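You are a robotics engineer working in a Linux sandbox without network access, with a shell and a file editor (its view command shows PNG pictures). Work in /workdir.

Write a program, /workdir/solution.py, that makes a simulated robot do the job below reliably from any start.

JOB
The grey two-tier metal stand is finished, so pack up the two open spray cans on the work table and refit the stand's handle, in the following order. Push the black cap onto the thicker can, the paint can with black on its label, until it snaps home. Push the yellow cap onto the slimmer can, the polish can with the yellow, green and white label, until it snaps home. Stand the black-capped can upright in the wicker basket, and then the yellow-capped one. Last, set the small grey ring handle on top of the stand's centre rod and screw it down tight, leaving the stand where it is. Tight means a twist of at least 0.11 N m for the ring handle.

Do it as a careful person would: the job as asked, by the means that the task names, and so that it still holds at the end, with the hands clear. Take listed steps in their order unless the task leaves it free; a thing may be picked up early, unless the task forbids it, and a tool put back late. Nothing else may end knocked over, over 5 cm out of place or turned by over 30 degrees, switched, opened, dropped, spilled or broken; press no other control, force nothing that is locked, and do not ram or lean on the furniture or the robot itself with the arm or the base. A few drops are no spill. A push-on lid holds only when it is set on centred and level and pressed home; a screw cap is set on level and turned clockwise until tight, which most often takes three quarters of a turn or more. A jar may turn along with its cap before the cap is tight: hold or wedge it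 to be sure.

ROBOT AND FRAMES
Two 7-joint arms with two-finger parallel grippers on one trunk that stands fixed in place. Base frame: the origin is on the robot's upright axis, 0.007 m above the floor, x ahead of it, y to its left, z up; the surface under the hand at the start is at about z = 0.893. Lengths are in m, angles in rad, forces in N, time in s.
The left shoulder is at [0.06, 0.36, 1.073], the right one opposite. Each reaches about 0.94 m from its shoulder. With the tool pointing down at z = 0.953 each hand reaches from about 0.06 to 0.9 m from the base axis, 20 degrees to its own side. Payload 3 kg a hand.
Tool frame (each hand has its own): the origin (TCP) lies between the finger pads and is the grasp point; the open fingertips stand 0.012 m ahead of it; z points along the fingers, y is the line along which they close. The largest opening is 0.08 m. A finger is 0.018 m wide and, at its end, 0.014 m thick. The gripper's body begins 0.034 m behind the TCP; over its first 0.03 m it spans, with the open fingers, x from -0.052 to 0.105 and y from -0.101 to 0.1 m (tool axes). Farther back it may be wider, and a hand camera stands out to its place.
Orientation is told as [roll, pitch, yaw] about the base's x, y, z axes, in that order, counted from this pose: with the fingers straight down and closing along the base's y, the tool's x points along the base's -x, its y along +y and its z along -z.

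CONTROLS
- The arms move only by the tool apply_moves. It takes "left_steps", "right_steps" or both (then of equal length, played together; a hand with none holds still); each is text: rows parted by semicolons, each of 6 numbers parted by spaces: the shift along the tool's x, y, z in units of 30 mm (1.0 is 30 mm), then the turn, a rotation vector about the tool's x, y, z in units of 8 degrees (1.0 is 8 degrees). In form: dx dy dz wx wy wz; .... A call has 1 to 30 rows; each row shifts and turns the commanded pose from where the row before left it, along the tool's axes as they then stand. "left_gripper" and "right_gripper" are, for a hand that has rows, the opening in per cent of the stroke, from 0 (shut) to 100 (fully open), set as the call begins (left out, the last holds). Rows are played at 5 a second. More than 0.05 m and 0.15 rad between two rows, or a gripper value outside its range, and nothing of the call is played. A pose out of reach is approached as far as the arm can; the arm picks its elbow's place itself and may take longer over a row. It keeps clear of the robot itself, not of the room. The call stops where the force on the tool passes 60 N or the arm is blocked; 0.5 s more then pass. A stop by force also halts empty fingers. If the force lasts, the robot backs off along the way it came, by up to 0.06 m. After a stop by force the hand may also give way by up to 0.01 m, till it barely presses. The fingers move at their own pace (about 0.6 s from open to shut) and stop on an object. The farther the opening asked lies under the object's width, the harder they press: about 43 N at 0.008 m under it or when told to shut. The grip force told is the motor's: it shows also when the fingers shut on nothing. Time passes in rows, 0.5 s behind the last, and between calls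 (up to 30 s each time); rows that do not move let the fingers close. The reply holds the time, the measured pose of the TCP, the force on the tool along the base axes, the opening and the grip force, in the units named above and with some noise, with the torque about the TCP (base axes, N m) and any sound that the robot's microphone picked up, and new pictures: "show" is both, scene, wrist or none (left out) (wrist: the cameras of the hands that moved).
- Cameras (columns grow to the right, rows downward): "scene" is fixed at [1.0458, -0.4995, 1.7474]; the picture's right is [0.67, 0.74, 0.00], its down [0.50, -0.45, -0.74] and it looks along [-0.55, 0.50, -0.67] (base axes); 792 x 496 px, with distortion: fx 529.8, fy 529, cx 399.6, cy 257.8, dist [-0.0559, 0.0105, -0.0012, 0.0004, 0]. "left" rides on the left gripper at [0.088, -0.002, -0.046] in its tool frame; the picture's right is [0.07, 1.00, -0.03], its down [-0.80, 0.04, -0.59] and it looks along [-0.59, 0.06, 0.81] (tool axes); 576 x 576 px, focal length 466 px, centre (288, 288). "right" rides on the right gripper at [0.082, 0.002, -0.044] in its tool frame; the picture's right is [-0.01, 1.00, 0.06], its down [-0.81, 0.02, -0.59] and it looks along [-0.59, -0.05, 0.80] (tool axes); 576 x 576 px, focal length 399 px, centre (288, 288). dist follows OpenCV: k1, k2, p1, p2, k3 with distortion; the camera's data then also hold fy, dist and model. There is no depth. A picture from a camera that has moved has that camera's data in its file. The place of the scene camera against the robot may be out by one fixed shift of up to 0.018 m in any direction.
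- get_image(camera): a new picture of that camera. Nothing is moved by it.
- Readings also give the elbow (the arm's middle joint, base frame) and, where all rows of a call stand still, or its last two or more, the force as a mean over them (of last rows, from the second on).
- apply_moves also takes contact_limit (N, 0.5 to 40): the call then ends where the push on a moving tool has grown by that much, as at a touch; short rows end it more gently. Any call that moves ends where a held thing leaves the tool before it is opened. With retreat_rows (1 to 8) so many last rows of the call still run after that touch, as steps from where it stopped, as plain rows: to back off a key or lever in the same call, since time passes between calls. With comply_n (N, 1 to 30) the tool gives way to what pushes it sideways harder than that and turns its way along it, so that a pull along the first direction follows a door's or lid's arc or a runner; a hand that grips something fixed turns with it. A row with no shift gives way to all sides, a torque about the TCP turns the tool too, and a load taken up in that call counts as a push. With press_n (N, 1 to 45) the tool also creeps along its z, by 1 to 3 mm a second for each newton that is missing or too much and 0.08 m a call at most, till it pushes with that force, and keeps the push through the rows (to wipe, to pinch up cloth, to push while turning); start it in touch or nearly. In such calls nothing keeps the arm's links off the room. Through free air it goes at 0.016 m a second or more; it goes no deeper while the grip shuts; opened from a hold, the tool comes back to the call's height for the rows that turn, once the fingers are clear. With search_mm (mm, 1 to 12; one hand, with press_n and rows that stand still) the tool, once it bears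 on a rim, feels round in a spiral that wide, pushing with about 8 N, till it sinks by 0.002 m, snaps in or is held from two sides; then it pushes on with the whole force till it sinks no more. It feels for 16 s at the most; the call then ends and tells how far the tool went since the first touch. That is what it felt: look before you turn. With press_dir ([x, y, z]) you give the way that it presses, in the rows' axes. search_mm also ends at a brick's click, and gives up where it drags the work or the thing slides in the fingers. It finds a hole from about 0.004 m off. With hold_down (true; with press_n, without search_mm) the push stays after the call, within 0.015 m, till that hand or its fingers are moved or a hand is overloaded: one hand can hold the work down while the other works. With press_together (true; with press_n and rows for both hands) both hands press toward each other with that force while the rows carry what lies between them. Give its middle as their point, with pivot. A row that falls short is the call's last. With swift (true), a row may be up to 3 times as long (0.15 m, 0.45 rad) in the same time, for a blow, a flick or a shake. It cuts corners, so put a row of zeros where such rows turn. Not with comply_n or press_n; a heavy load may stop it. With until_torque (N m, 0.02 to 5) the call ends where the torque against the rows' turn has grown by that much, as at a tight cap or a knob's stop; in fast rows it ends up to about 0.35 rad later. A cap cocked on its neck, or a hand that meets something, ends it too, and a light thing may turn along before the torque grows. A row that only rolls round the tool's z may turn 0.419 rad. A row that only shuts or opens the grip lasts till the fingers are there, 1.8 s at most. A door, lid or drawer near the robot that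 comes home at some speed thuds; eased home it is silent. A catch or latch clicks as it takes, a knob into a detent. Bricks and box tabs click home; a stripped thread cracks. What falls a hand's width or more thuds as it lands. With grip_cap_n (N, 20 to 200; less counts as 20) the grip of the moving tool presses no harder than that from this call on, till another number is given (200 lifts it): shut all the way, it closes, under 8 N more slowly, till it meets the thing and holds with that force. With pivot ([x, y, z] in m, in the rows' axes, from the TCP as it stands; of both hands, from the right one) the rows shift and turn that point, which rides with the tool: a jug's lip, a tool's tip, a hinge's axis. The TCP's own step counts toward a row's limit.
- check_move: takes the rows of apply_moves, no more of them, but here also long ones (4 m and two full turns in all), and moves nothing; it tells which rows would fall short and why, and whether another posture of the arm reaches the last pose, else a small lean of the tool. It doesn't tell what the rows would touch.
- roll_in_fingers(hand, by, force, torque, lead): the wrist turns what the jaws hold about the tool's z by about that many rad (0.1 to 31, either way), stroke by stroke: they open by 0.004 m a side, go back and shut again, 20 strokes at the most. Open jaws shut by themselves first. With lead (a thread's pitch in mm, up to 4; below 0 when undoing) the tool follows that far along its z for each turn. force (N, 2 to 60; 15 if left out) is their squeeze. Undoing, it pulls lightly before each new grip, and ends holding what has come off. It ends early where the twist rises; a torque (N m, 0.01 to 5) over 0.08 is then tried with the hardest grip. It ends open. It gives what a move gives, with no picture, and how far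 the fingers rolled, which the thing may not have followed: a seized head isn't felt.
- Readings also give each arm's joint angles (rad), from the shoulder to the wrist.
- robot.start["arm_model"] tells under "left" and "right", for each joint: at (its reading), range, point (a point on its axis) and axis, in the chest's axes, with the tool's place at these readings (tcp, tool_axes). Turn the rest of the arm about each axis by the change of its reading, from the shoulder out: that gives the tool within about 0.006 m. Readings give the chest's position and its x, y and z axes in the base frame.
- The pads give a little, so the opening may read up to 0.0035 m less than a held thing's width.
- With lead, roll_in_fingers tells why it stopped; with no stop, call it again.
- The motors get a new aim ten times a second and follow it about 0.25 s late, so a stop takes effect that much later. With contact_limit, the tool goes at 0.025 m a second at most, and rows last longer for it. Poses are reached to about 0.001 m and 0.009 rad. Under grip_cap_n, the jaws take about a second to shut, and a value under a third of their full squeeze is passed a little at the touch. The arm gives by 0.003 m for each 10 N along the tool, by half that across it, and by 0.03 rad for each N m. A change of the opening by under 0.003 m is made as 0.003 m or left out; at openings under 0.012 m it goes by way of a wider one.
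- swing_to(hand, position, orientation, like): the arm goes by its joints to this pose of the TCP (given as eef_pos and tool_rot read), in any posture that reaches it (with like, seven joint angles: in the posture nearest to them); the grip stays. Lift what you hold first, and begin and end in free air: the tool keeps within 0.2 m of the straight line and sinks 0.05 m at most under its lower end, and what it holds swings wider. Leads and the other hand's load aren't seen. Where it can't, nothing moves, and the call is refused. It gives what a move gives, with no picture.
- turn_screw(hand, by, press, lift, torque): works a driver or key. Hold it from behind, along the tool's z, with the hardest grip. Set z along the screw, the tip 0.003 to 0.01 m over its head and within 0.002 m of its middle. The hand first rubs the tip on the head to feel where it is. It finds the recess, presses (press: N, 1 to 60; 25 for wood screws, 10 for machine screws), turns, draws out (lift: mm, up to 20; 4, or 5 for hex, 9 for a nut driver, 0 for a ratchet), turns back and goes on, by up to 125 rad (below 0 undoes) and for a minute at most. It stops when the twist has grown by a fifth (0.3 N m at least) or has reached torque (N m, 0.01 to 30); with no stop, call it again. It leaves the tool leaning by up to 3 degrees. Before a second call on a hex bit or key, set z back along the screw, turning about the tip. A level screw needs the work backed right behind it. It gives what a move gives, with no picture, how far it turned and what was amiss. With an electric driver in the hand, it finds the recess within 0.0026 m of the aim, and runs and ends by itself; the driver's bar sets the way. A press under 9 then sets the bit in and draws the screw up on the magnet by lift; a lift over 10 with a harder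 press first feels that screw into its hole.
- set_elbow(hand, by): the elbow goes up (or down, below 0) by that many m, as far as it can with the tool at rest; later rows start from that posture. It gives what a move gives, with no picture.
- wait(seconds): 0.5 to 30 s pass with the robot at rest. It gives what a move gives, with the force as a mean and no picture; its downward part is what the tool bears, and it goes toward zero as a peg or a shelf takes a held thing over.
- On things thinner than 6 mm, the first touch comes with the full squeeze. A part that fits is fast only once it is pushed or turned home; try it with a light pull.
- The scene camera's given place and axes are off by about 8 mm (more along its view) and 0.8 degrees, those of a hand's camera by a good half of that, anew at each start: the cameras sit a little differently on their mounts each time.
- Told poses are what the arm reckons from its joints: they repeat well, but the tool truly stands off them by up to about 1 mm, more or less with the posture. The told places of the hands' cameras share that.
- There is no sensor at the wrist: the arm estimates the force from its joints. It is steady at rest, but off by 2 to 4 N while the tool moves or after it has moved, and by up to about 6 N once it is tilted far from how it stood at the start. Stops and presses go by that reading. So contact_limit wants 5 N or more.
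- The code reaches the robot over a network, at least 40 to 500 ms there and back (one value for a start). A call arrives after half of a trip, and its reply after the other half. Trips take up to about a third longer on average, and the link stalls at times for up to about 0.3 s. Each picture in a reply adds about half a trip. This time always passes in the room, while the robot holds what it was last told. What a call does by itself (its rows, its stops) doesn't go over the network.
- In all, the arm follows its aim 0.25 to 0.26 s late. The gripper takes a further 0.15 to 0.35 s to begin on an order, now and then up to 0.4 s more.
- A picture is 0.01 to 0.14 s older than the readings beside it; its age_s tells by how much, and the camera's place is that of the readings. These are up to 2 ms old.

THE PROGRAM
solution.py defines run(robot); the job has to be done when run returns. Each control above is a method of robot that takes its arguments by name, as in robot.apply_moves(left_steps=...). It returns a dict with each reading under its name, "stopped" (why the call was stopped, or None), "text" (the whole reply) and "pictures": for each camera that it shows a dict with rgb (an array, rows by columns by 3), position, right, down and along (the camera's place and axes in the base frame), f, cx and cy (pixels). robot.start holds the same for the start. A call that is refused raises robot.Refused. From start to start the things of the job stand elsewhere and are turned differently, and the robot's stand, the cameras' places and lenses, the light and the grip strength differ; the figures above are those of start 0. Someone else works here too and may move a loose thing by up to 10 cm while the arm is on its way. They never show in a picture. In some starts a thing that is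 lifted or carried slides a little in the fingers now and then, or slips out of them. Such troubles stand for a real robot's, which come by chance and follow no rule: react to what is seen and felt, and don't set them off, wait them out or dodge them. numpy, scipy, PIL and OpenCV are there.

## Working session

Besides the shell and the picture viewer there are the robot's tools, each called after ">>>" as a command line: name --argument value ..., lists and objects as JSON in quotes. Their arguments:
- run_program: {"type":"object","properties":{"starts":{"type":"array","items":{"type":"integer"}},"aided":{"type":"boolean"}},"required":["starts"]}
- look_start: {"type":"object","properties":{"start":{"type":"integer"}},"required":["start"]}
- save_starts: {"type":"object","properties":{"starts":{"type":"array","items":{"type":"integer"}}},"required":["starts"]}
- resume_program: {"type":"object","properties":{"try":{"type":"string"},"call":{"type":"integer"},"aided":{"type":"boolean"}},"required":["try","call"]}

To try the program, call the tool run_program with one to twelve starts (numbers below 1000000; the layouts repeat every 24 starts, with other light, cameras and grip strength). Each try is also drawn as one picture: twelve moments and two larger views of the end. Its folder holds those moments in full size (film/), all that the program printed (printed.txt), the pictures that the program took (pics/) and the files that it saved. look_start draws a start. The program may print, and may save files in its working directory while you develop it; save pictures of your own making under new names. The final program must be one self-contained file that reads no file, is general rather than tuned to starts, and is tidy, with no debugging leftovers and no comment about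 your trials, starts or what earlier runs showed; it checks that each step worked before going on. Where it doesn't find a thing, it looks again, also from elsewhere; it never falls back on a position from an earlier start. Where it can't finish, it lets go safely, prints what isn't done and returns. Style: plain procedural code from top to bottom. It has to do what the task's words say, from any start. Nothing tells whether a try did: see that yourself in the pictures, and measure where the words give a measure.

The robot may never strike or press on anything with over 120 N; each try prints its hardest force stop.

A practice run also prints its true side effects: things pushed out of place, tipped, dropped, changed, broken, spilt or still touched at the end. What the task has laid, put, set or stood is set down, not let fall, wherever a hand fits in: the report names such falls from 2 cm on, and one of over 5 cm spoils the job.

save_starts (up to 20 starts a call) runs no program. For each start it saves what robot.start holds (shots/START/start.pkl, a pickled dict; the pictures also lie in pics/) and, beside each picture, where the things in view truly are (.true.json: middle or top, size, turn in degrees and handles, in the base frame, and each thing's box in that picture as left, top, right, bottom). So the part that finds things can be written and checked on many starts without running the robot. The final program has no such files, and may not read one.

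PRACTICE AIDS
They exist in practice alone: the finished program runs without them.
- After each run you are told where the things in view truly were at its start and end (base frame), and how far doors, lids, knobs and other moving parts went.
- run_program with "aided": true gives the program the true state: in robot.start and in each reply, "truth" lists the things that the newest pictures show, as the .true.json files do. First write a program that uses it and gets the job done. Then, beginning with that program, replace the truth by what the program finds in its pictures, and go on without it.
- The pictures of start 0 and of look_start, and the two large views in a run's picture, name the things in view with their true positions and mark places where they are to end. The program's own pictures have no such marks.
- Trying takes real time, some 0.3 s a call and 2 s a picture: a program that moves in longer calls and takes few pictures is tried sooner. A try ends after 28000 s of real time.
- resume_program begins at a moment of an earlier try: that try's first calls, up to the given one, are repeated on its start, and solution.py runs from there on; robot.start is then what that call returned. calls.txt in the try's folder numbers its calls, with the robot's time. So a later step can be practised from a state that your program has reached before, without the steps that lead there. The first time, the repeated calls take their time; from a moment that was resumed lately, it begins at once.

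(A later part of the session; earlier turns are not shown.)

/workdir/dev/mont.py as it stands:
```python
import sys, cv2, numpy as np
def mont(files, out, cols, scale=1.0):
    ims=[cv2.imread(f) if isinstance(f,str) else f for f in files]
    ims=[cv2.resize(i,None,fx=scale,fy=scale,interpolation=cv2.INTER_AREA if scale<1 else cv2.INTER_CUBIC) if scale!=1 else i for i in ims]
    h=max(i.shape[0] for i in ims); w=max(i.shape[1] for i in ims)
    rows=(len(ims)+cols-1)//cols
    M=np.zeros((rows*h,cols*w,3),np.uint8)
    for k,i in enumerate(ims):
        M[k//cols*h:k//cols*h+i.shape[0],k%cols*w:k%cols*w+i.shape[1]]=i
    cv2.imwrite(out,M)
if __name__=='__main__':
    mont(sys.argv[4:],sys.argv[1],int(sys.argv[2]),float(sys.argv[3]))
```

View /workdir/tmp/m0.png

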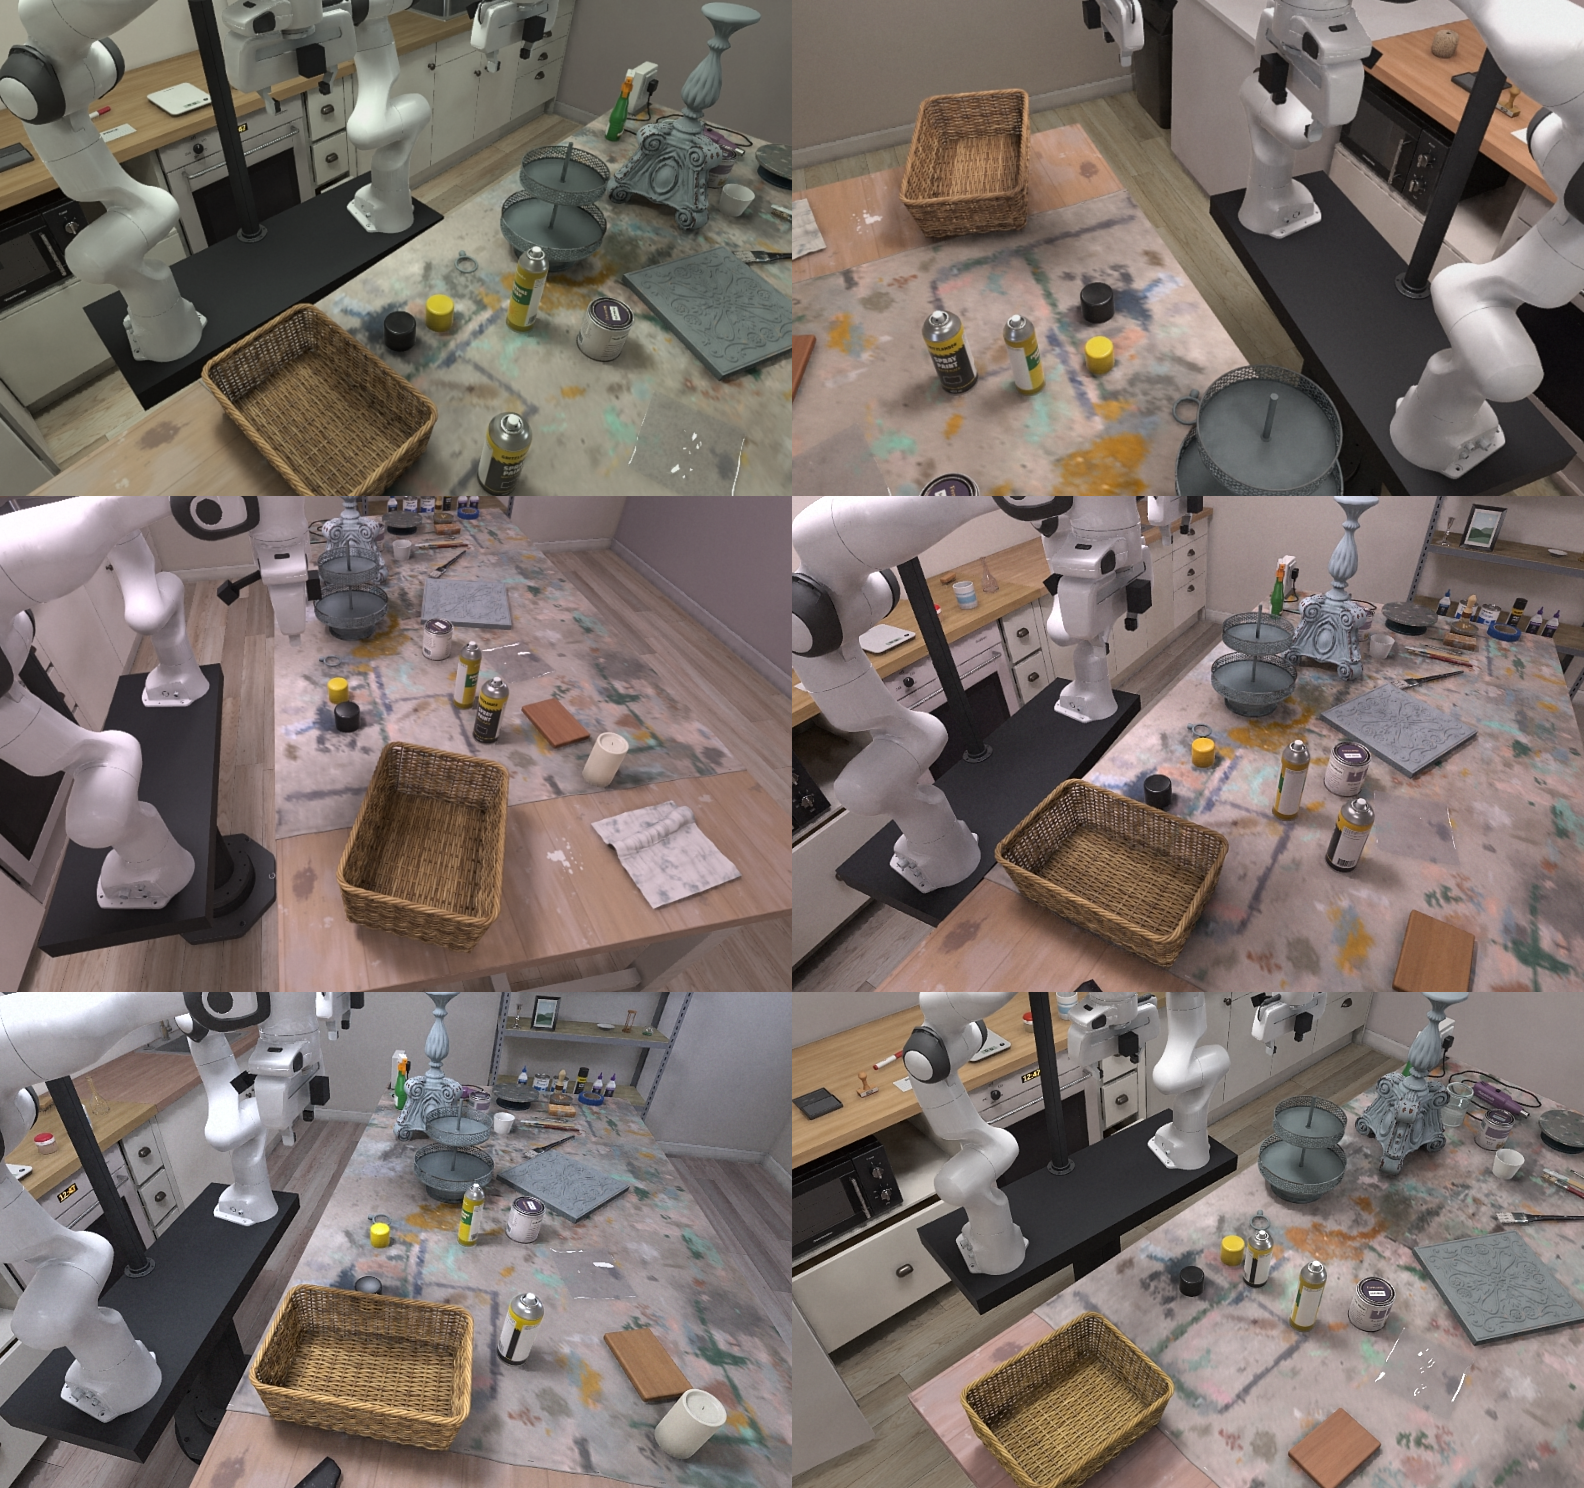

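View /workdir/tmp/m1.png

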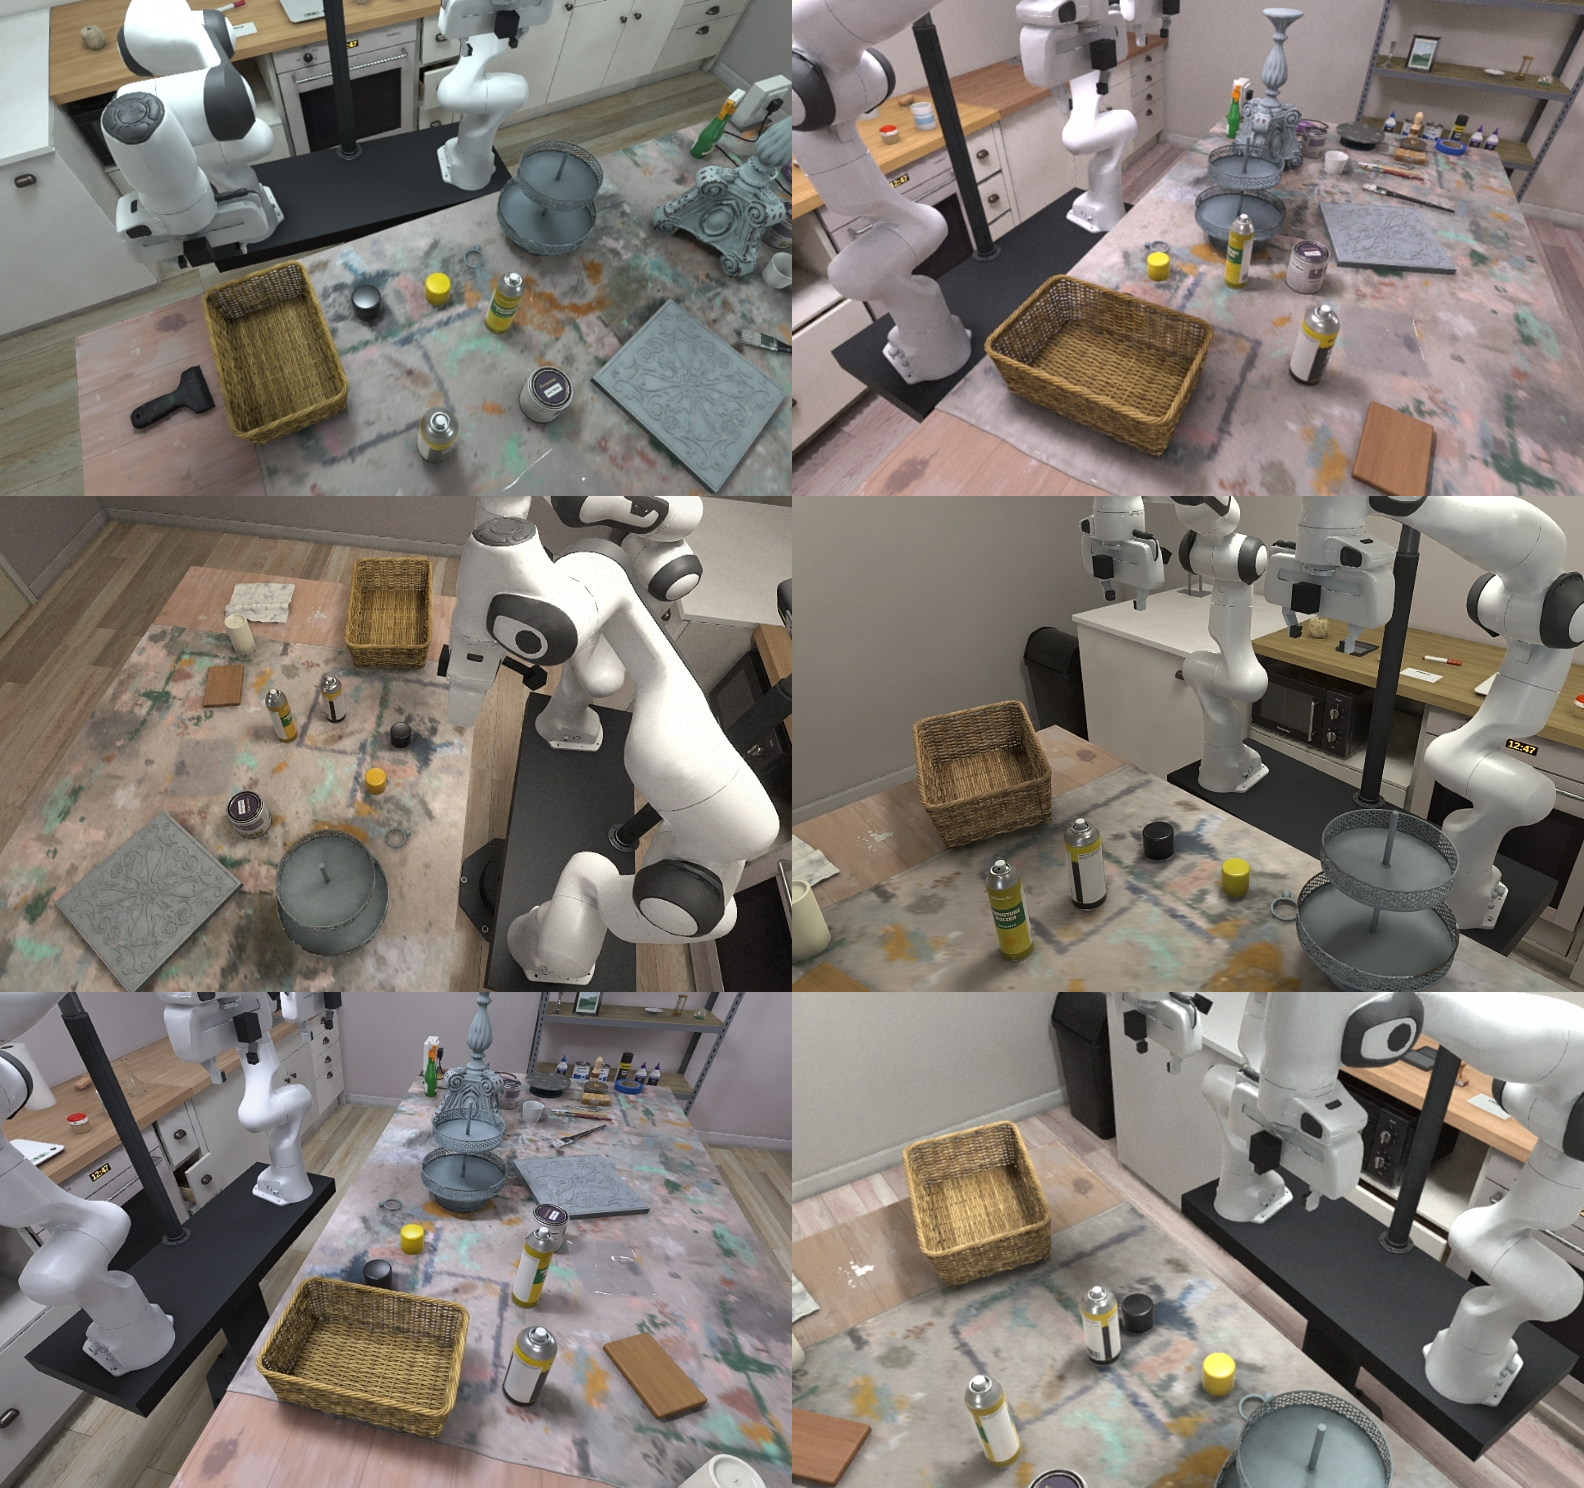

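View /workdir/tmp/m2.png

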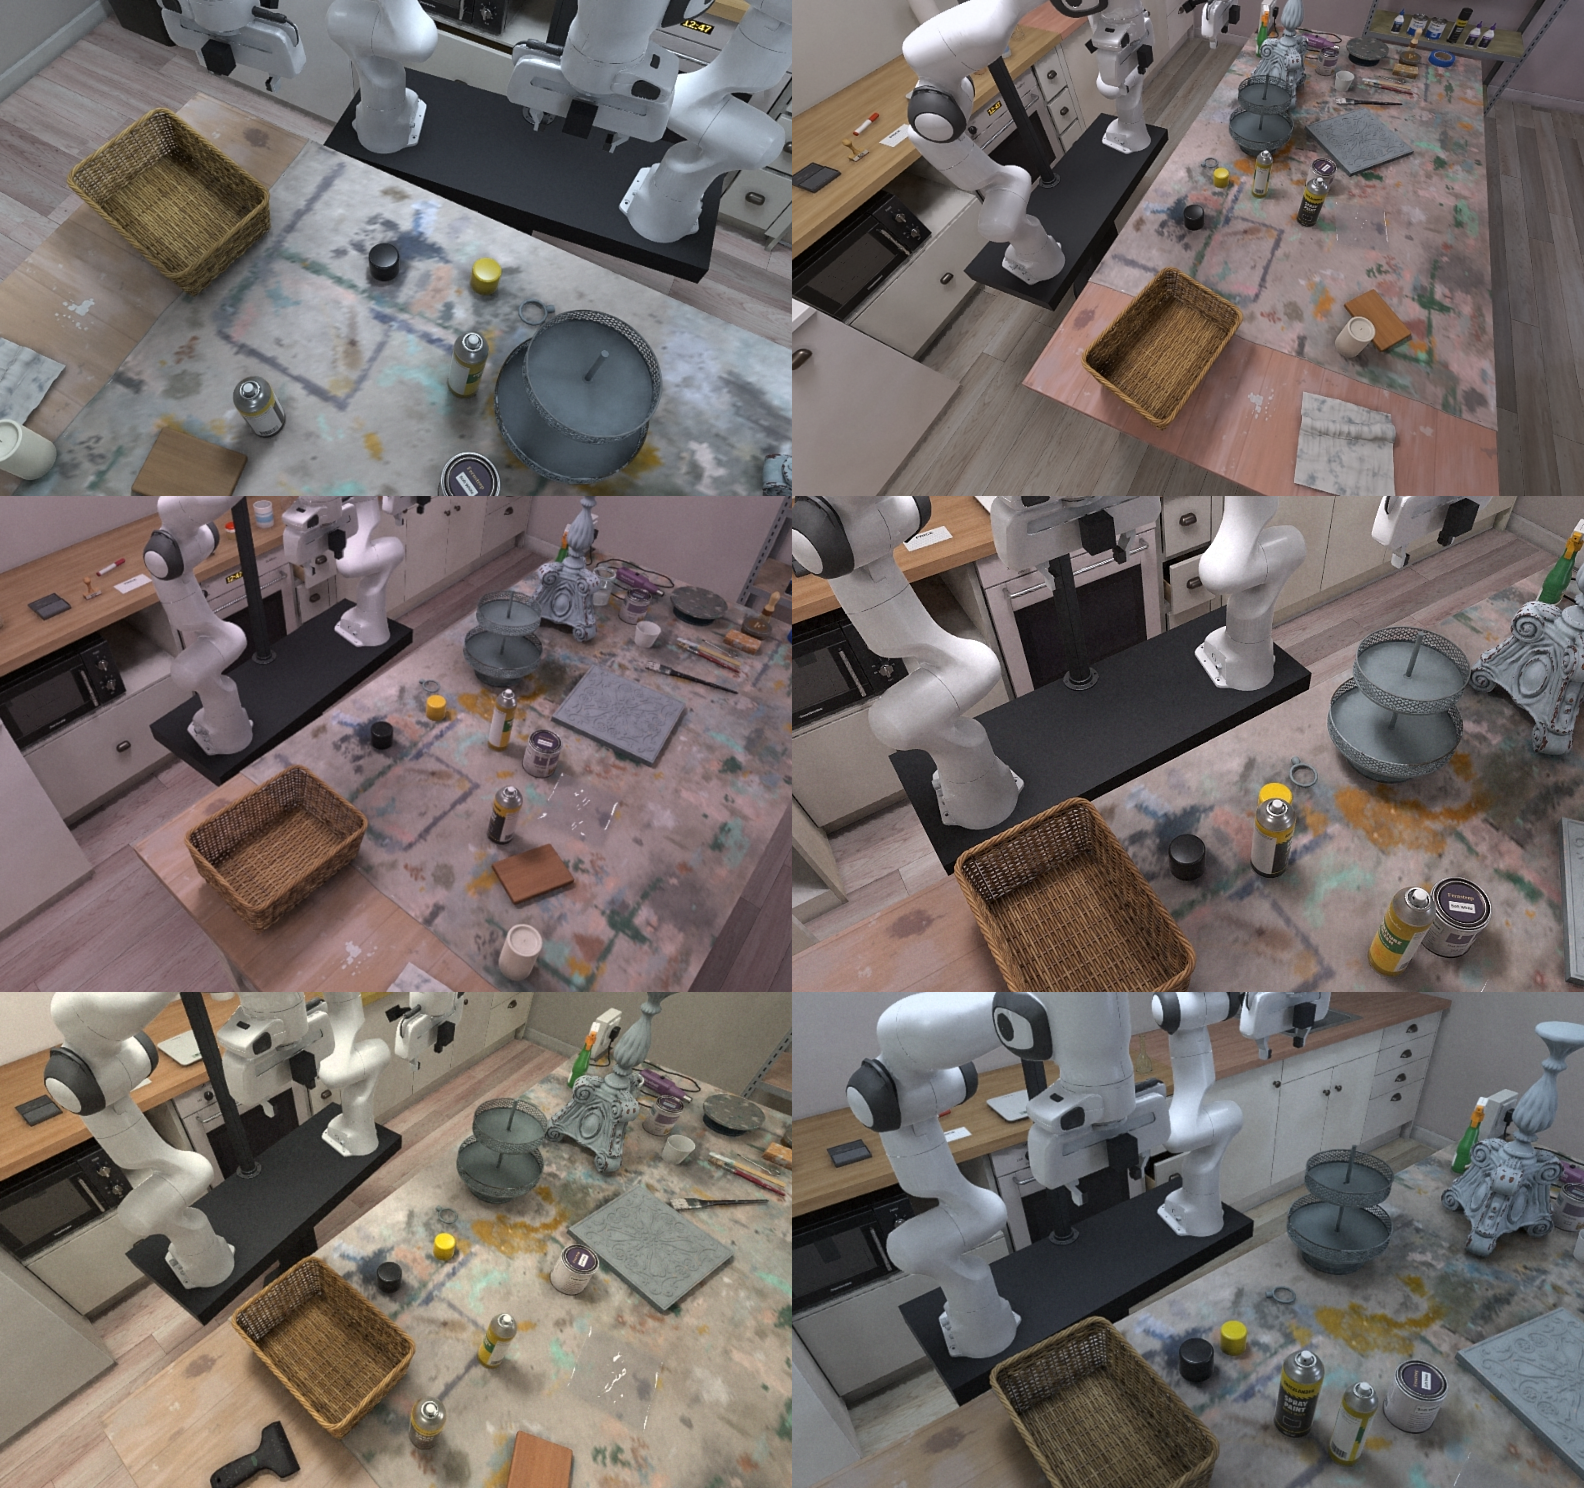

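View /workdir/tmp/m3.png

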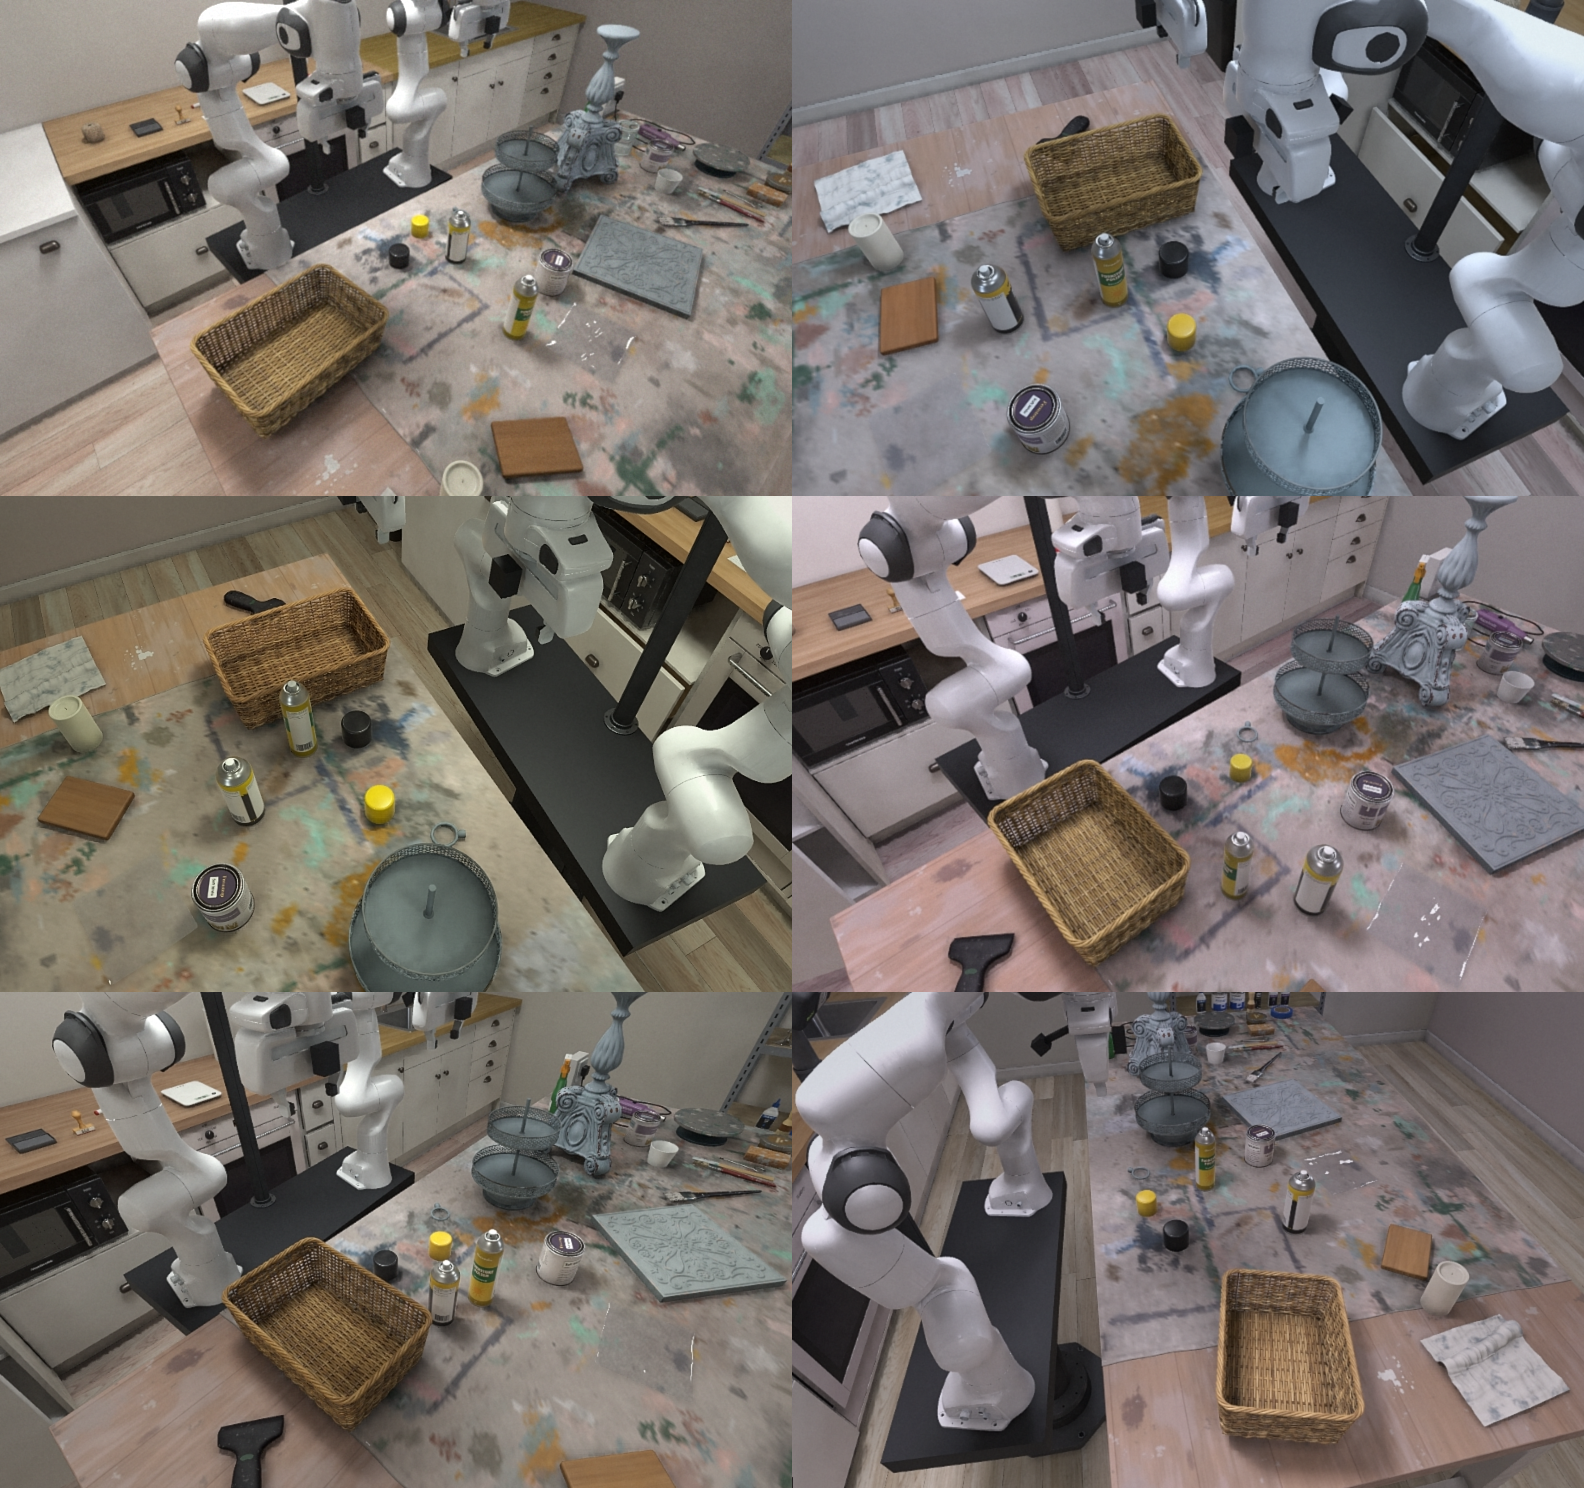

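```bash
cd /workdir; python3 -c "
import json,pickle
for i in range(24):
    seen=set()
    for c in ['scene','left','right']:
        for x in json.load(open(f'shots/{i}/pics/000_{c}.true.json'))['things'][4:]:
            k=(x['name'],tuple(x.get('centre',x.get('top'))))
            if k not in seen:
                seen.add(k); print(i,c,x['name'],x.get('centre'),x['size'],x['yaw'],x.get('tilt'),x.get('foot_top_z'), [k for k in x if k not in ('name','centre','size','yaw','tilt','foot_top_z','box')])
" | head -70
cat > dev/base.py <<'E'
import numpy as np, pickle, cv2
from scipy.spatial.transform import Rotation as Rot
R0=np.diag([-1.,1.,-1.])
S={}
def rot(yaw=0,tilt=0,spin=0):
    "tool z leans by tilt toward azimuth yaw; spin about the (downward) tool axis, ccw seen from above"
    return Rot.from_euler('ZYZ',[yaw,-tilt,spin]).as_matrix()@R0
def pose(h):
    r=S['r']; return np.array(r[h+'_eef_pos']),Rot.from_euler('xyz',r[h+'_tool_rot']).as_matrix()@R0
def rows(p0,Ra,p1,Rb,step=0.04,turn=0.13):
    w=Rot.from_matrix(Ra.T@Rb).as_rotvec(); d=np.array(p1)-p0
    n=int(max(1,np.ceil(np.linalg.norm(d)/step),np.ceil(np.linalg.norm(w)/turn)))
    out=[]
    for k in range(n):
        Rk=Ra@Rot.from_rotvec(w*k/n).as_matrix()
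        out.append(np.r_[Rk.T@d/n/0.03,w/n/np.radians(8)])
    return out
def txt(rs): return '; '.join(' '.join('%.5f'%v for v in r) for r in rs)
def brief(h,tag=''):
    r=S['r']
    extra=[l for l in r['text'].split('\n') if not l.startswith(('left_','right_','chest','t:'))]
    print(tag,'t',r['t'],h,r[h+'_eef_pos'],r[h+'_tool_rot'],'F',r[h+'_contact_force'],'T',r[h+'_wrist_torque'],'w',r[h+'_width'],r[h+'_grasp_force'],'q',r[h+'_joint angles'],r['stopped'],extra)
def play(h,rs,grip=None,tag='',**kw):
    robot=S['robot']
    for i in range(0,len(rs),30):
        a=dict(kw); a[h+'_steps']=txt(rs[i:i+30])
        if grip is not None: a[h+'_gripper']=grip
        S['r']=robot.apply_moves(**a)
        if S['r']['stopped']: break
    brief(h,tag)
    return S['r']
def go(h,p,R=None,step=0.04,turn=0.13,**kw):
    p0,Ra=pose(h)
    return play(h,rows(p0,Ra,p,Ra if R is None else R,step,turn),**kw)
def still(h,n=1,**kw): return play(h,[np.zeros(6)]*n,**kw)
def snap(cam,name):
    r=S['robot'].get_image(camera=cam); S['r']=r if 'left_eef_pos' in r else S['r']
    S['n']=S.get('n',0)+1
    pickle.dump(r,open('v%02d_%s.pkl'%(S['n'],name),'wb'))
    return r
def view(h,target,dist,R):
    "put the camera so that target lies on its axis"
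    st=S['robot'].start
    c=np.array([0.085,0,-0.045]); a=np.array([-0.59,0,0.807])
    return np.array(target)-R@(c+a*dist)
def init(robot):
    S['robot']=robot; S['r']=robot.start
E
cat dev/base.py > solution.py; cat >> solution.py <<'E'
def run(robot):
    init(robot)
    print([m for m in dir(robot) if not m.startswith('_')])
    def show(r):
        for t in r.get('truth',[])[4:]: print('   ',t)
    show(robot.start)
    h='left'
    rod=[0.562,0.425,1.19]
    R=rot(0,0.35); go(h,view(h,rod,0.2,R)+[0,0,0.05],R); r=snap(h,'rod'); print(r.keys()); print(r['text']); show(r)
    R=rot(0,0); go(h,view(h,rod,0.15,R)+[-0.03,0,0.0],R); show(snap(h,'rod'))
    go(h,[0.45,0.2,1.35],R)
    ring=[0.44,0.2,0.9]
    go(h,[0.43,0.17,1.0],R); show(snap(h,'ring'))
    go(h,[0.42,0.18,0.97],R); show(snap(h,'ring'))
    go(h,[0.42,0.17,1.3],R)
    go(h,[0.42,0.35,1.4],R)
    h='right'
    go(h,[0.5,0.0,1.1],R); show(snap(h,'caps'))
    go(h,[0.5,0.0,1.25],R)
    can=[0.857,-0.113,1.05]
    R=rot(0.3,0.5); go(h,view(h,can,0.25,R),R); show(snap(h,'can'))
    R=rot(0.3,0.94); go(h,view(h,can,0.22,R),R); show(snap(h,'can'))
    show(snap('scene','scene'))
    p0,Ra=pose(h)
    r=robot.check_move(right_steps=txt(rows(p0,Ra,[0.857,-0.113,1.15],rot(0.3,0),1,5))); print(r)
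    r=robot.check_move(right_steps=txt(rows(p0,Ra,[0.757,-0.113,1.15],rot(0.3,0),1,5))); print(r)
E
```

```text
3 scene wicker basket [0.545, -0.357, 0.965] [0.368, 0.234, 0.126] 174.0 0 [0.902, 1.028] []
3 scene lid [0.517, -0.111, 0.927] [0.064, 0.064, 0.05] 138.0 0 [0.902, 0.952] []
4 scene lid [0.575, -0.104, 0.916] [0.065, 0.065, 0.051] 84.0 0 [0.89, 0.941] []
6 scene wicker basket [0.609, -0.327, 0.971] [0.343, 0.231, 0.133] -174.0 0 [0.905, 1.038] []
6 scene plastic scraper [0.63, -0.571, 0.918] [0.158, 0.112, 0.027] 104.0 1 [0.904, 0.933] []
6 scene lid [0.529, -0.112, 0.933] [0.071, 0.071, 0.055] 91.0 0 [0.905, 0.96] []
11 scene lid [0.561, 0.152, 0.929] [0.058, 0.058, 0.053] 100.0 0 [0.902, 0.955] []
12 scene lid [0.475, 0.039, 0.917] [0.058, 0.058, 0.052] 97.0 0 [0.891, 0.943] []
16 scene ring handle [0.582, 0.125, 0.908] [0.057, 0.016, 0.07] 83.0 95 [0.896, 0.919] []
17 scene wicker basket [0.604, -0.358, 0.961] [0.369, 0.234, 0.131] 177.0 0 [0.895, 1.026] []
18 scene lid [0.512, -0.163, 0.92] [0.063, 0.063, 0.05] 85.0 0 [0.895, 0.945] []
21 scene lid [0.526, -0.184, 0.933] [0.065, 0.065, 0.051] 137.0 0 [0.907, 0.959] []
```

>>> run_program --starts '[0]' --aided true

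```text
start 0: the program ran to its end; ended at 22 s after 21 calls; force stops 0; side effects: none; picture: runs/003_start0/film.png
truly, at the start (base frame, m): spray can middle [0.857, -0.113, 0.984], turned 69.0 degrees; furniture polish can middle [0.667, 0.19, 0.997], turned -24.0 degrees; wicker basket top [0.588, -0.272, 0.9], turned -177.0 degrees; two-tier stand middle [0.562, 0.425, 1.043], turned 105.0 degrees
truly, at the end (base frame, m): spray can middle [0.857, -0.113, 0.984], turned 69.0 degrees; furniture polish can middle [0.667, 0.19, 0.997], turned -24.0 degrees; wicker basket top [0.588, -0.272, 0.9], turned -177.0 degrees; two-tier stand middle [0.562, 0.425, 1.043], turned 105.0 degrees; wicker basket middle [0.588, -0.272, 0.953], turned -177.0 degrees; lid middle [0.548, 0.064, 0.92], turned 38.0 degrees; plastic scraper middle [0.661, -0.534, 0.906], turned 103.0 degrees; white paint lid middle [0.815, 0.262, 0.989], turned -163.0 degrees; wooden plaque middle [1.133, -0.169, 0.902], turned 58.0 degrees
75]}, {'name': 'furniture polish can', 'centre': [0.667, 0.19, 0.997], 'size': [0.061, 0.061, 0.208], 'yaw': -24.0, 'tilt': 0, 'foot_top_z': [0.893, 1.101]}, {'name': 'wicker basket', 'top': [0.588, -0.272, 0.9], 'size': [0.302, 0.187], 'yaw': -177.0}, {'name': 'two-tier stand', 'centre': [0.562, 0.425, 1.043], 'size': [0.242, 0.242, 0.3], 'yaw': 105.0, 'tilt': 0, 'foot_top_z': [0.893, 1.193]}, {'name': 'wicker basket', 'centre': [0.588, -0.272, 0.953], 'size': [0.36, 0.244, 0.121], 'yaw': -177.0, 'tilt': 0, 'foot_top_z': [0.893, 1.013]}, {'name': 'lid', 'centre': [0.548, 0.064, 0.92], 'size': [0.061, 0.061, 0.056], 'yaw': 38.0, 'tilt': 0, 'foot_top_z': [0.893, 0.948]}, {'name': 'plastic scraper', 'centre': [0.661, -0.534,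 0.906], 'size': [0.158, 0.112, 0.027], 'yaw': 103.0, 'tilt': 1, 'foot_top_z': [0.892, 0.92]}, {'name': 'white paint lid', 'centre': [0.815, 0.262, 0.989], 'size': [0.083, 0.083, 0.004], 'yaw': -163.0, 'tilt': 0, 'foot_top_z': [0.987, 0.991]}, {'name': 'wooden plaque', 'centre': [1.133, -0.169, 0.902], 'size': [0.16, 0.11, 0.018], 'yaw': 58.0, 'tilt': 0, 'foot_top_z': [0.893, 0.911]}], 'pictures': {}}
{'stopped': None, 'text': 'every row is in reach', 'every row is in reach': '', 'truth': [{'name': 'spray can', 'centre': [0.857, -0.113, 0.984], 'size': [0.067, 0.067, 0.183], 'yaw': 69.0, 'tilt': 0, 'foot_top_z': [0.893, 1.075]}, {'name': 'furniture polish can', 'centre': [0.667, 0.19, 0.997], 'size': [0.061, 0.061, 0.208], 'yaw': -24.0, 'tilt': 0, 'foot_top_z': [0.893, 1.101]}, {'name': 'wicker basket', 'top': [0.588, -0.272, 0.9], 'size': [0.302, 0.187], 'yaw': -177.0}, {'name': 'two-tier stand', 'centre': [0.562, 0.425, 1.043], 'size': [0.242, 0.242, 0.3], 'yaw': 105.0, 'tilt': 0, 'foot_top_z': [0.893, 1.193]}, {'name': 'wicker basket', 'centre': [0.588, -0.272, 0.953], 'size': [0.36, 0.244, 0.121], 'yaw': -177.0, 'tilt': 0, 'foot_top_z': [0.893, 1.013]}, {'name': 'lid', 'centre': [0.548, 0.064, 0.92], 'size': [0.061, 0.061, 0.056], 'yaw': 38.0, 'tilt': 0, 'foot_top_z': [0.893, 0.948]}, {'name': 'plastic scraper', 'centre': [0.661, -0.534, 0.906], 'size': [0.158, 0.112, 0.027], 'yaw': 103.0, 'tilt': 1, 'foot_top_z': [0.892, 0.92]}, {'name': 'white paint lid', 'centre': [0.815, 0.262, 0.989], 'size': [0.083, 0.083, 0.004], 'yaw': -163.0, 'tilt': 0, 'foot_top_z': [0.987, 0.991]}, {'name': 'wooden plaque', 'centre': [1.133, -0.169, 0.902], 'size': [0.16, 0.11, 0.018], 'yaw': 58.0, 'tilt': 0, 'foot_top_z': [0.893, 0.911]}], 'pictures': {}}
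```

```bash
cd /workdir; d=runs/003_start0; ls $d $d/pics $d/film; cut -c1-330 $d/printed.txt | head -70; head -5 $d/calls.txt | cut -c1-200
```

```text
runs/003_start0:
calls.txt
film
film.png
pics
printed.txt
solution.py
v01_rod.pkl
v02_rod.pkl
v03_ring.pkl
v04_ring.pkl
v05_caps.pkl
v06_can.pkl
v07_can.pkl
v08_scene.pkl

runs/003_start0/film:
00_0s.png
01_0s.png
02_5s.png
03_5s.png
04_11s.png
05_11s.png
06_17s.png
07_17s.png
08_22s.png
09_22s.png
10_22s.png
11_22s.png

runs/003_start0/pics:
000_left.json
000_left.png
000_right.json
000_right.png
000_scene.json
000_scene.png
002_left.json
002_left.png
004_left.json
004_left.png
008_left.json
008_left.png
010_left.json
010_left.png
015_right.json
015_right.png
019_right.json
019_right.png
021_right.json
021_right.png
022_scene.json
022_scene.png
['Refused', 'start']
 t 1.4 left [0.4915, 0.4244, 1.338] [0.0, -0.344, -0.004] F [-0.4, -0.9, -0.3] T [0.11, -0.04, 0.11] w 0.0801 0.1 q [-0.012, -0.541, -0.112, 2.016, -0.016, 1.321, -0.12] None ["left joints allow a turn about the tool's z of: [4.363, -2.443]"]
dict_keys(['stopped', 'text', 'taken', 'truth', 'pictures'])
taken
 t 3.0 left [0.529, 0.4254, 1.2659] [0.002, -0.004, 0.003] F [0.1, 0.2, -0.6] T [0.01, -0.03, 0.02] w 0.0801 0.1 q [-0.009, -0.262, -0.108, 1.854, -0.03, 1.545, -0.11] None ["left joints allow a turn about the tool's z of: [3.665, -2.269]"]
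    {'name': 'ring handle', 'centre': [0.462, 0.242, 0.899], 'size': [0.057, 0.016, 0.07], 'yaw': 59.0, 'tilt': 95, 'foot_top_z': [0.887, 0.91]}
    {'name': 'white paint lid', 'centre': [0.815, 0.262, 0.989], 'size': [0.083, 0.083, 0.004], 'yaw': -163.0, 'tilt': 0, 'foot_top_z': [0.987, 0.991]}
 t 5.2 left [0.4495, 0.1993, 1.3511] [0.002, -0.003, -0.002] F [-0.5, -0.7, -0.1] T [0.12, -0.08, 0.14] w 0.0801 0.1 q [0.138, -0.344, 0.19, 1.7, 0.063, 1.777, 0.328] None ["left joints allow a turn about the tool's z of: [4.189, -1.92]"]
 t 7.7 left [0.4295, 0.1693, 0.9997] [-0.002, -0.002, -0.002] F [-0.3, -0.1, -0.8] T [0.17, -0.13, 0.14] w 0.0801 0.0 q [0.183, -0.312, 0.295, 2.594, 0.12, 0.85, 0.382] None ["left joints allow a turn about the tool's z of: [4.189, -2.269]"]
    {'name': 'ring handle', 'centre': [0.462, 0.242, 0.899], 'size': [0.057, 0.016, 0.07], 'yaw': 59.0, 'tilt': 95, 'foot_top_z': [0.887, 0.91]}
    {'name': 'lid', 'centre': [0.548, 0.064, 0.92], 'size': [0.061, 0.061, 0.056], 'yaw': 38.0, 'tilt': 0, 'foot_top_z': [0.893, 0.948]}
    {'name': 'lid', 'centre': [0.527, -0.03, 0.919], 'size': [0.067, 0.067, 0.053], 'yaw': 55.0, 'tilt': 0, 'foot_top_z': [0.893, 0.945]}
    {'name': 'white paint lid', 'centre': [0.815, 0.262, 0.989], 'size': [0.083, 0.083, 0.004], 'yaw': -163.0, 'tilt': 0, 'foot_top_z': [0.987, 0.991]}
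    {'name': 'white paint tin', 'centre': [0.815, 0.262, 0.94], 'size': [0.087, 0.087, 0.094], 'yaw': -163.0, 'tilt': 0, 'foot_top_z': [0.893, 0.987]}
 t 8.8 left [0.4205, 0.1794, 0.9699] [-0.002, 0.0, 0.007] F [0.0, -0.3, 0.0] T [-0.02, -0.1, 0.11] w 0.0801 0.1 q [0.18, -0.293, 0.293, 2.665, 0.124, 0.761, 0.379] None ["left joints allow a turn about the tool's z of: [4.189, -2.269]"]
    {'name': 'ring handle', 'centre': [0.462, 0.242, 0.899], 'size': [0.057, 0.016, 0.07], 'yaw': 59.0, 'tilt': 95, 'foot_top_z': [0.887, 0.91]}
    {'name': 'lid', 'centre': [0.548, 0.064, 0.92], 'size': [0.061, 0.061, 0.056], 'yaw': 38.0, 'tilt': 0, 'foot_top_z': [0.893, 0.948]}
    {'name': 'lid', 'centre': [0.527, -0.03, 0.919], 'size': [0.067, 0.067, 0.053], 'yaw': 55.0, 'tilt': 0, 'foot_top_z': [0.893, 0.945]}
    {'name': 'white paint lid', 'centre': [0.815, 0.262, 0.989], 'size': [0.083, 0.083, 0.004], 'yaw': -163.0, 'tilt': 0, 'foot_top_z': [0.987, 0.991]}
    {'name': 'white paint tin', 'centre': [0.815, 0.262, 0.94], 'size': [0.087, 0.087, 0.094], 'yaw': -163.0, 'tilt': 0, 'foot_top_z': [0.893, 0.987]}
 t 11.4 left [0.4197, 0.1705, 1.3007] [0.004, 0.0, -0.001] F [-0.8, -0.5, -0.3] T [0.07, -0.09, 0.05] w 0.0801 0.1 q [0.176, -0.447, 0.225, 1.92, 0.094, 1.66, 0.387] None ["left joints allow a turn about the tool's z of: [5.236, -2.967]"]
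 t 13.3 left [0.4214, 0.3506, 1.3991] [-0.009, 0.003, -0.005] F [-0.3, -0.3, 0.5] T [0.02, -0.02, 0.1] w 0.0801 0.0 q [0.086, -0.429, -0.042, 1.642, -0.009, 1.932, 0.04] None ["left joints allow a turn about the tool's z of: [5.061, -2.269]"]
 t 15.7 right [0.4988, 0.0004, 1.0999] [0.0, 0.002, 0.0] F [-1.8, -0.1, 0.4] T [-0.17, -0.33, -0.1] w 0.0801 0.0 q [0.447, 0.042, 0.244, 1.943, -0.01, 1.161, 0.695] None ["right joints allow a turn about the tool's z of: [1.222, -4.189]"]
    {'name': 'lid', 'centre': [0.527, -0.03, 0.919], 'size': [0.067, 0.067, 0.053], 'yaw': 55.0, 'tilt': 0, 'foot_top_z': [0.893, 0.945]}
    {'name': 'lid', 'centre': [0.548, 0.064, 0.92], 'size': [0.061, 0.061, 0.056], 'yaw': 38.0, 'tilt': 0, 'foot_top_z': [0.893, 0.948]}
    {'name': 'ring handle', 'centre': [0.462, 0.242, 0.899], 'size': [0.057, 0.016, 0.07], 'yaw': 59.0, 'tilt': 95, 'foot_top_z': [0.887, 0.91]}
    {'name': 'wicker basket', 'centre': [0.588, -0.272, 0.953], 'size': [0.36, 0.244, 0.121], 'yaw': -177.0, 'tilt': 0, 'foot_top_z': [0.893, 1.013]}
    {'name': 'white paint lid', 'centre': [0.815, 0.262, 0.989], 'size': [0.083, 0.083, 0.004], 'yaw': -163.0, 'tilt': 0, 'foot_top_z': [0.987, 0.991]}
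    {'name': 'white paint tin', 'centre': [0.815, 0.262, 0.94], 'size': [0.087, 0.087, 0.094], 'yaw': -163.0, 'tilt': 0, 'foot_top_z': [0.893, 0.987]}
 t 17.3 right [0.5003, -0.0001, 1.2499] [0.0, 0.002, 0.0] F [0.0, 0.0, -0.6] T [-0.09, -0.17, -0.07] w 0.0801 0.1 q [0.443, 0.038, 0.25, 1.562, -0.009, 1.543, 0.693] None ["right joints allow a turn about the tool's z of: [1.222, -4.189]"]
 t 19.6 right [0.7329, -0.1521, 1.1596] [0.0, -0.501, 0.298] F [-1.5, -1.2, 0.5] T [-0.01, -0.16, -0.04] w 0.0801 0.0 q [0.215, 0.192, 0.091, 1.766, -0.026, 0.682, 0.017] None ["right joints allow a turn about the tool's z of: [2.094, -3.665]"]
    {'name': 'wicker basket', 'centre': [0.588, -0.272, 0.953], 'size': [0.36, 0.244, 0.121], 'yaw': -177.0, 'tilt': 0, 'foot_top_z': [0.893, 1.013]}
    {'name': 'lid', 'centre': [0.527, -0.03, 0.919], 'size': [0.067, 0.067, 0.053], 'yaw': 55.0, 'tilt': 0, 'foot_top_z': [0.893, 0.945]}
    {'name': 'lid', 'centre': [0.548, 0.064, 0.92], 'size': [0.061, 0.061, 0.056], 'yaw': 38.0, 'tilt': 0, 'foot_top_z': [0.893, 0.948]}
 t 21.2 right [0.7293, -0.1519, 1.0914] [-0.004, -0.946, 0.302] F [-1.1, -2.3, -0.3] T [-0.03, -0.1, 0.22] w 0.0801 0.1 q [0.325, 0.243, -0.044, 2.131, -0.108, -0.178, 0.103] None ["right joints allow a turn about the tool's z of: [3.316, -4.887]"]
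    {'name': 'wicker basket', 'centre': [0.588, -0.272, 0.953], 'size': [0.36, 0.244, 0.121], 'yaw': -177.0, 'tilt': 0, 'foot_top_z': [0.893, 1.013]}
    {'name': 'lid', 'centre': [0.527, -0.03, 0.919], 'size': [0.067, 0.067, 0.053], 'yaw': 55.0, 'tilt': 0, 'foot_top_z': [0.893, 0.945]}
    {'name': 'lid', 'centre': [0.548, 0.064, 0.92], 'size': [0.061, 0.061, 0.056], 'yaw': 38.0, 'tilt': 0, 'foot_top_z': [0.893, 0.948]}
    {'name': 'plastic scraper', 'centre': [0.661, -0.534, 0.906], 'size': [0.158, 0.112, 0.027], 'yaw': 103.0, 'tilt': 1, 'foot_top_z': [0.892, 0.92]}
    {'name': 'white paint lid', 'centre': [0.815, 0.262, 0.989], 'size': [0.083, 0.083, 0.004], 'yaw': -163.0, 'tilt': 0, 'foot_top_z': [0.987, 0.991]}
    {'name': 'wooden plaque', 'centre': [1.133, -0.169, 0.902], 'size': [0.16, 0.11, 0.018], 'yaw': 58.0, 'tilt': 0, 'foot_top_z': [0.893, 0.911]}
    {'name': 'wicker basket', 'centre': [0.588, -0.272, 0.953], 'size': [0.36, 0.244, 0.121], 'yaw': -177.0, 'tilt': 0, 'foot_top_z': [0.893, 1.013]}
    {'name': 'lid', 'centre': [0.548, 0.064, 0.92], 'size': [0.061, 0.061, 0.056], 'yaw': 38.0, 'tilt': 0, 'foot_top_z': [0.893, 0.948]}
    {'name': 'plastic scraper', 'centre': [0.661, -0.534, 0.906], 'size': [0.158, 0.112, 0.027], 'yaw': 103.0, 'tilt': 1, 'foot_top_z': [0.892, 0.92]}
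    {'name': 'white paint lid', 'centre': [0.815, 0.262, 0.989], 'size': [0.083, 0.083, 0.004], 'yaw': -163.0, 'tilt': 0, 'foot_top_z': [0.987, 0.991]}
    {'name': 'wooden plaque', 'centre': [1.133, -0.169, 0.902], 'size': [0.16, 0.11, 0.018], 'yaw': 58.0, 'tilt': 0, 'foot_top_z': [0.893, 0.911]}
{'stopped': None, 'text': 'right hand would fall short: row 1 (row 1: the arm is stretched; short by 0.035 m and 0.227 rad; no clear posture reaches the last pose from here)', 'right hand would fall short': 'row 1 (row 1: the arm is stretched; short by 0.035 m and 0.227 rad; no clear posture reaches the last pose from here)', 't
{'stopped': None, 'text': 'every row is in reach', 'every row is in reach': '', 'truth': [{'name': 'spray can', 'centre': [0.857, -0.113, 0.984], 'size': [0.067, 0.067, 0.183], 'yaw': 69.0, 'tilt': 0, 'foot_top_z': [0.893, 1.075]}, {'name': 'furniture polish can', 'centre': [0.667, 0.19, 0.997], 'size': [0.061, 0.061, 0.208], 'y
1 1.4 s apply_moves
2 1.6 s get_image
3 3.0 s apply_moves
4 3.2 s get_image
5 5.2 s apply_moves
```

```bash
cd /workdir; d=runs/003_start0/pics; python3 dev/mont.py tmp/a.png 3 1 $d/002_left.png $d/004_left.png $d/010_left.png $d/015_right.png $d/019_right.png $d/021_right.png
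```

```text
(no output)
```

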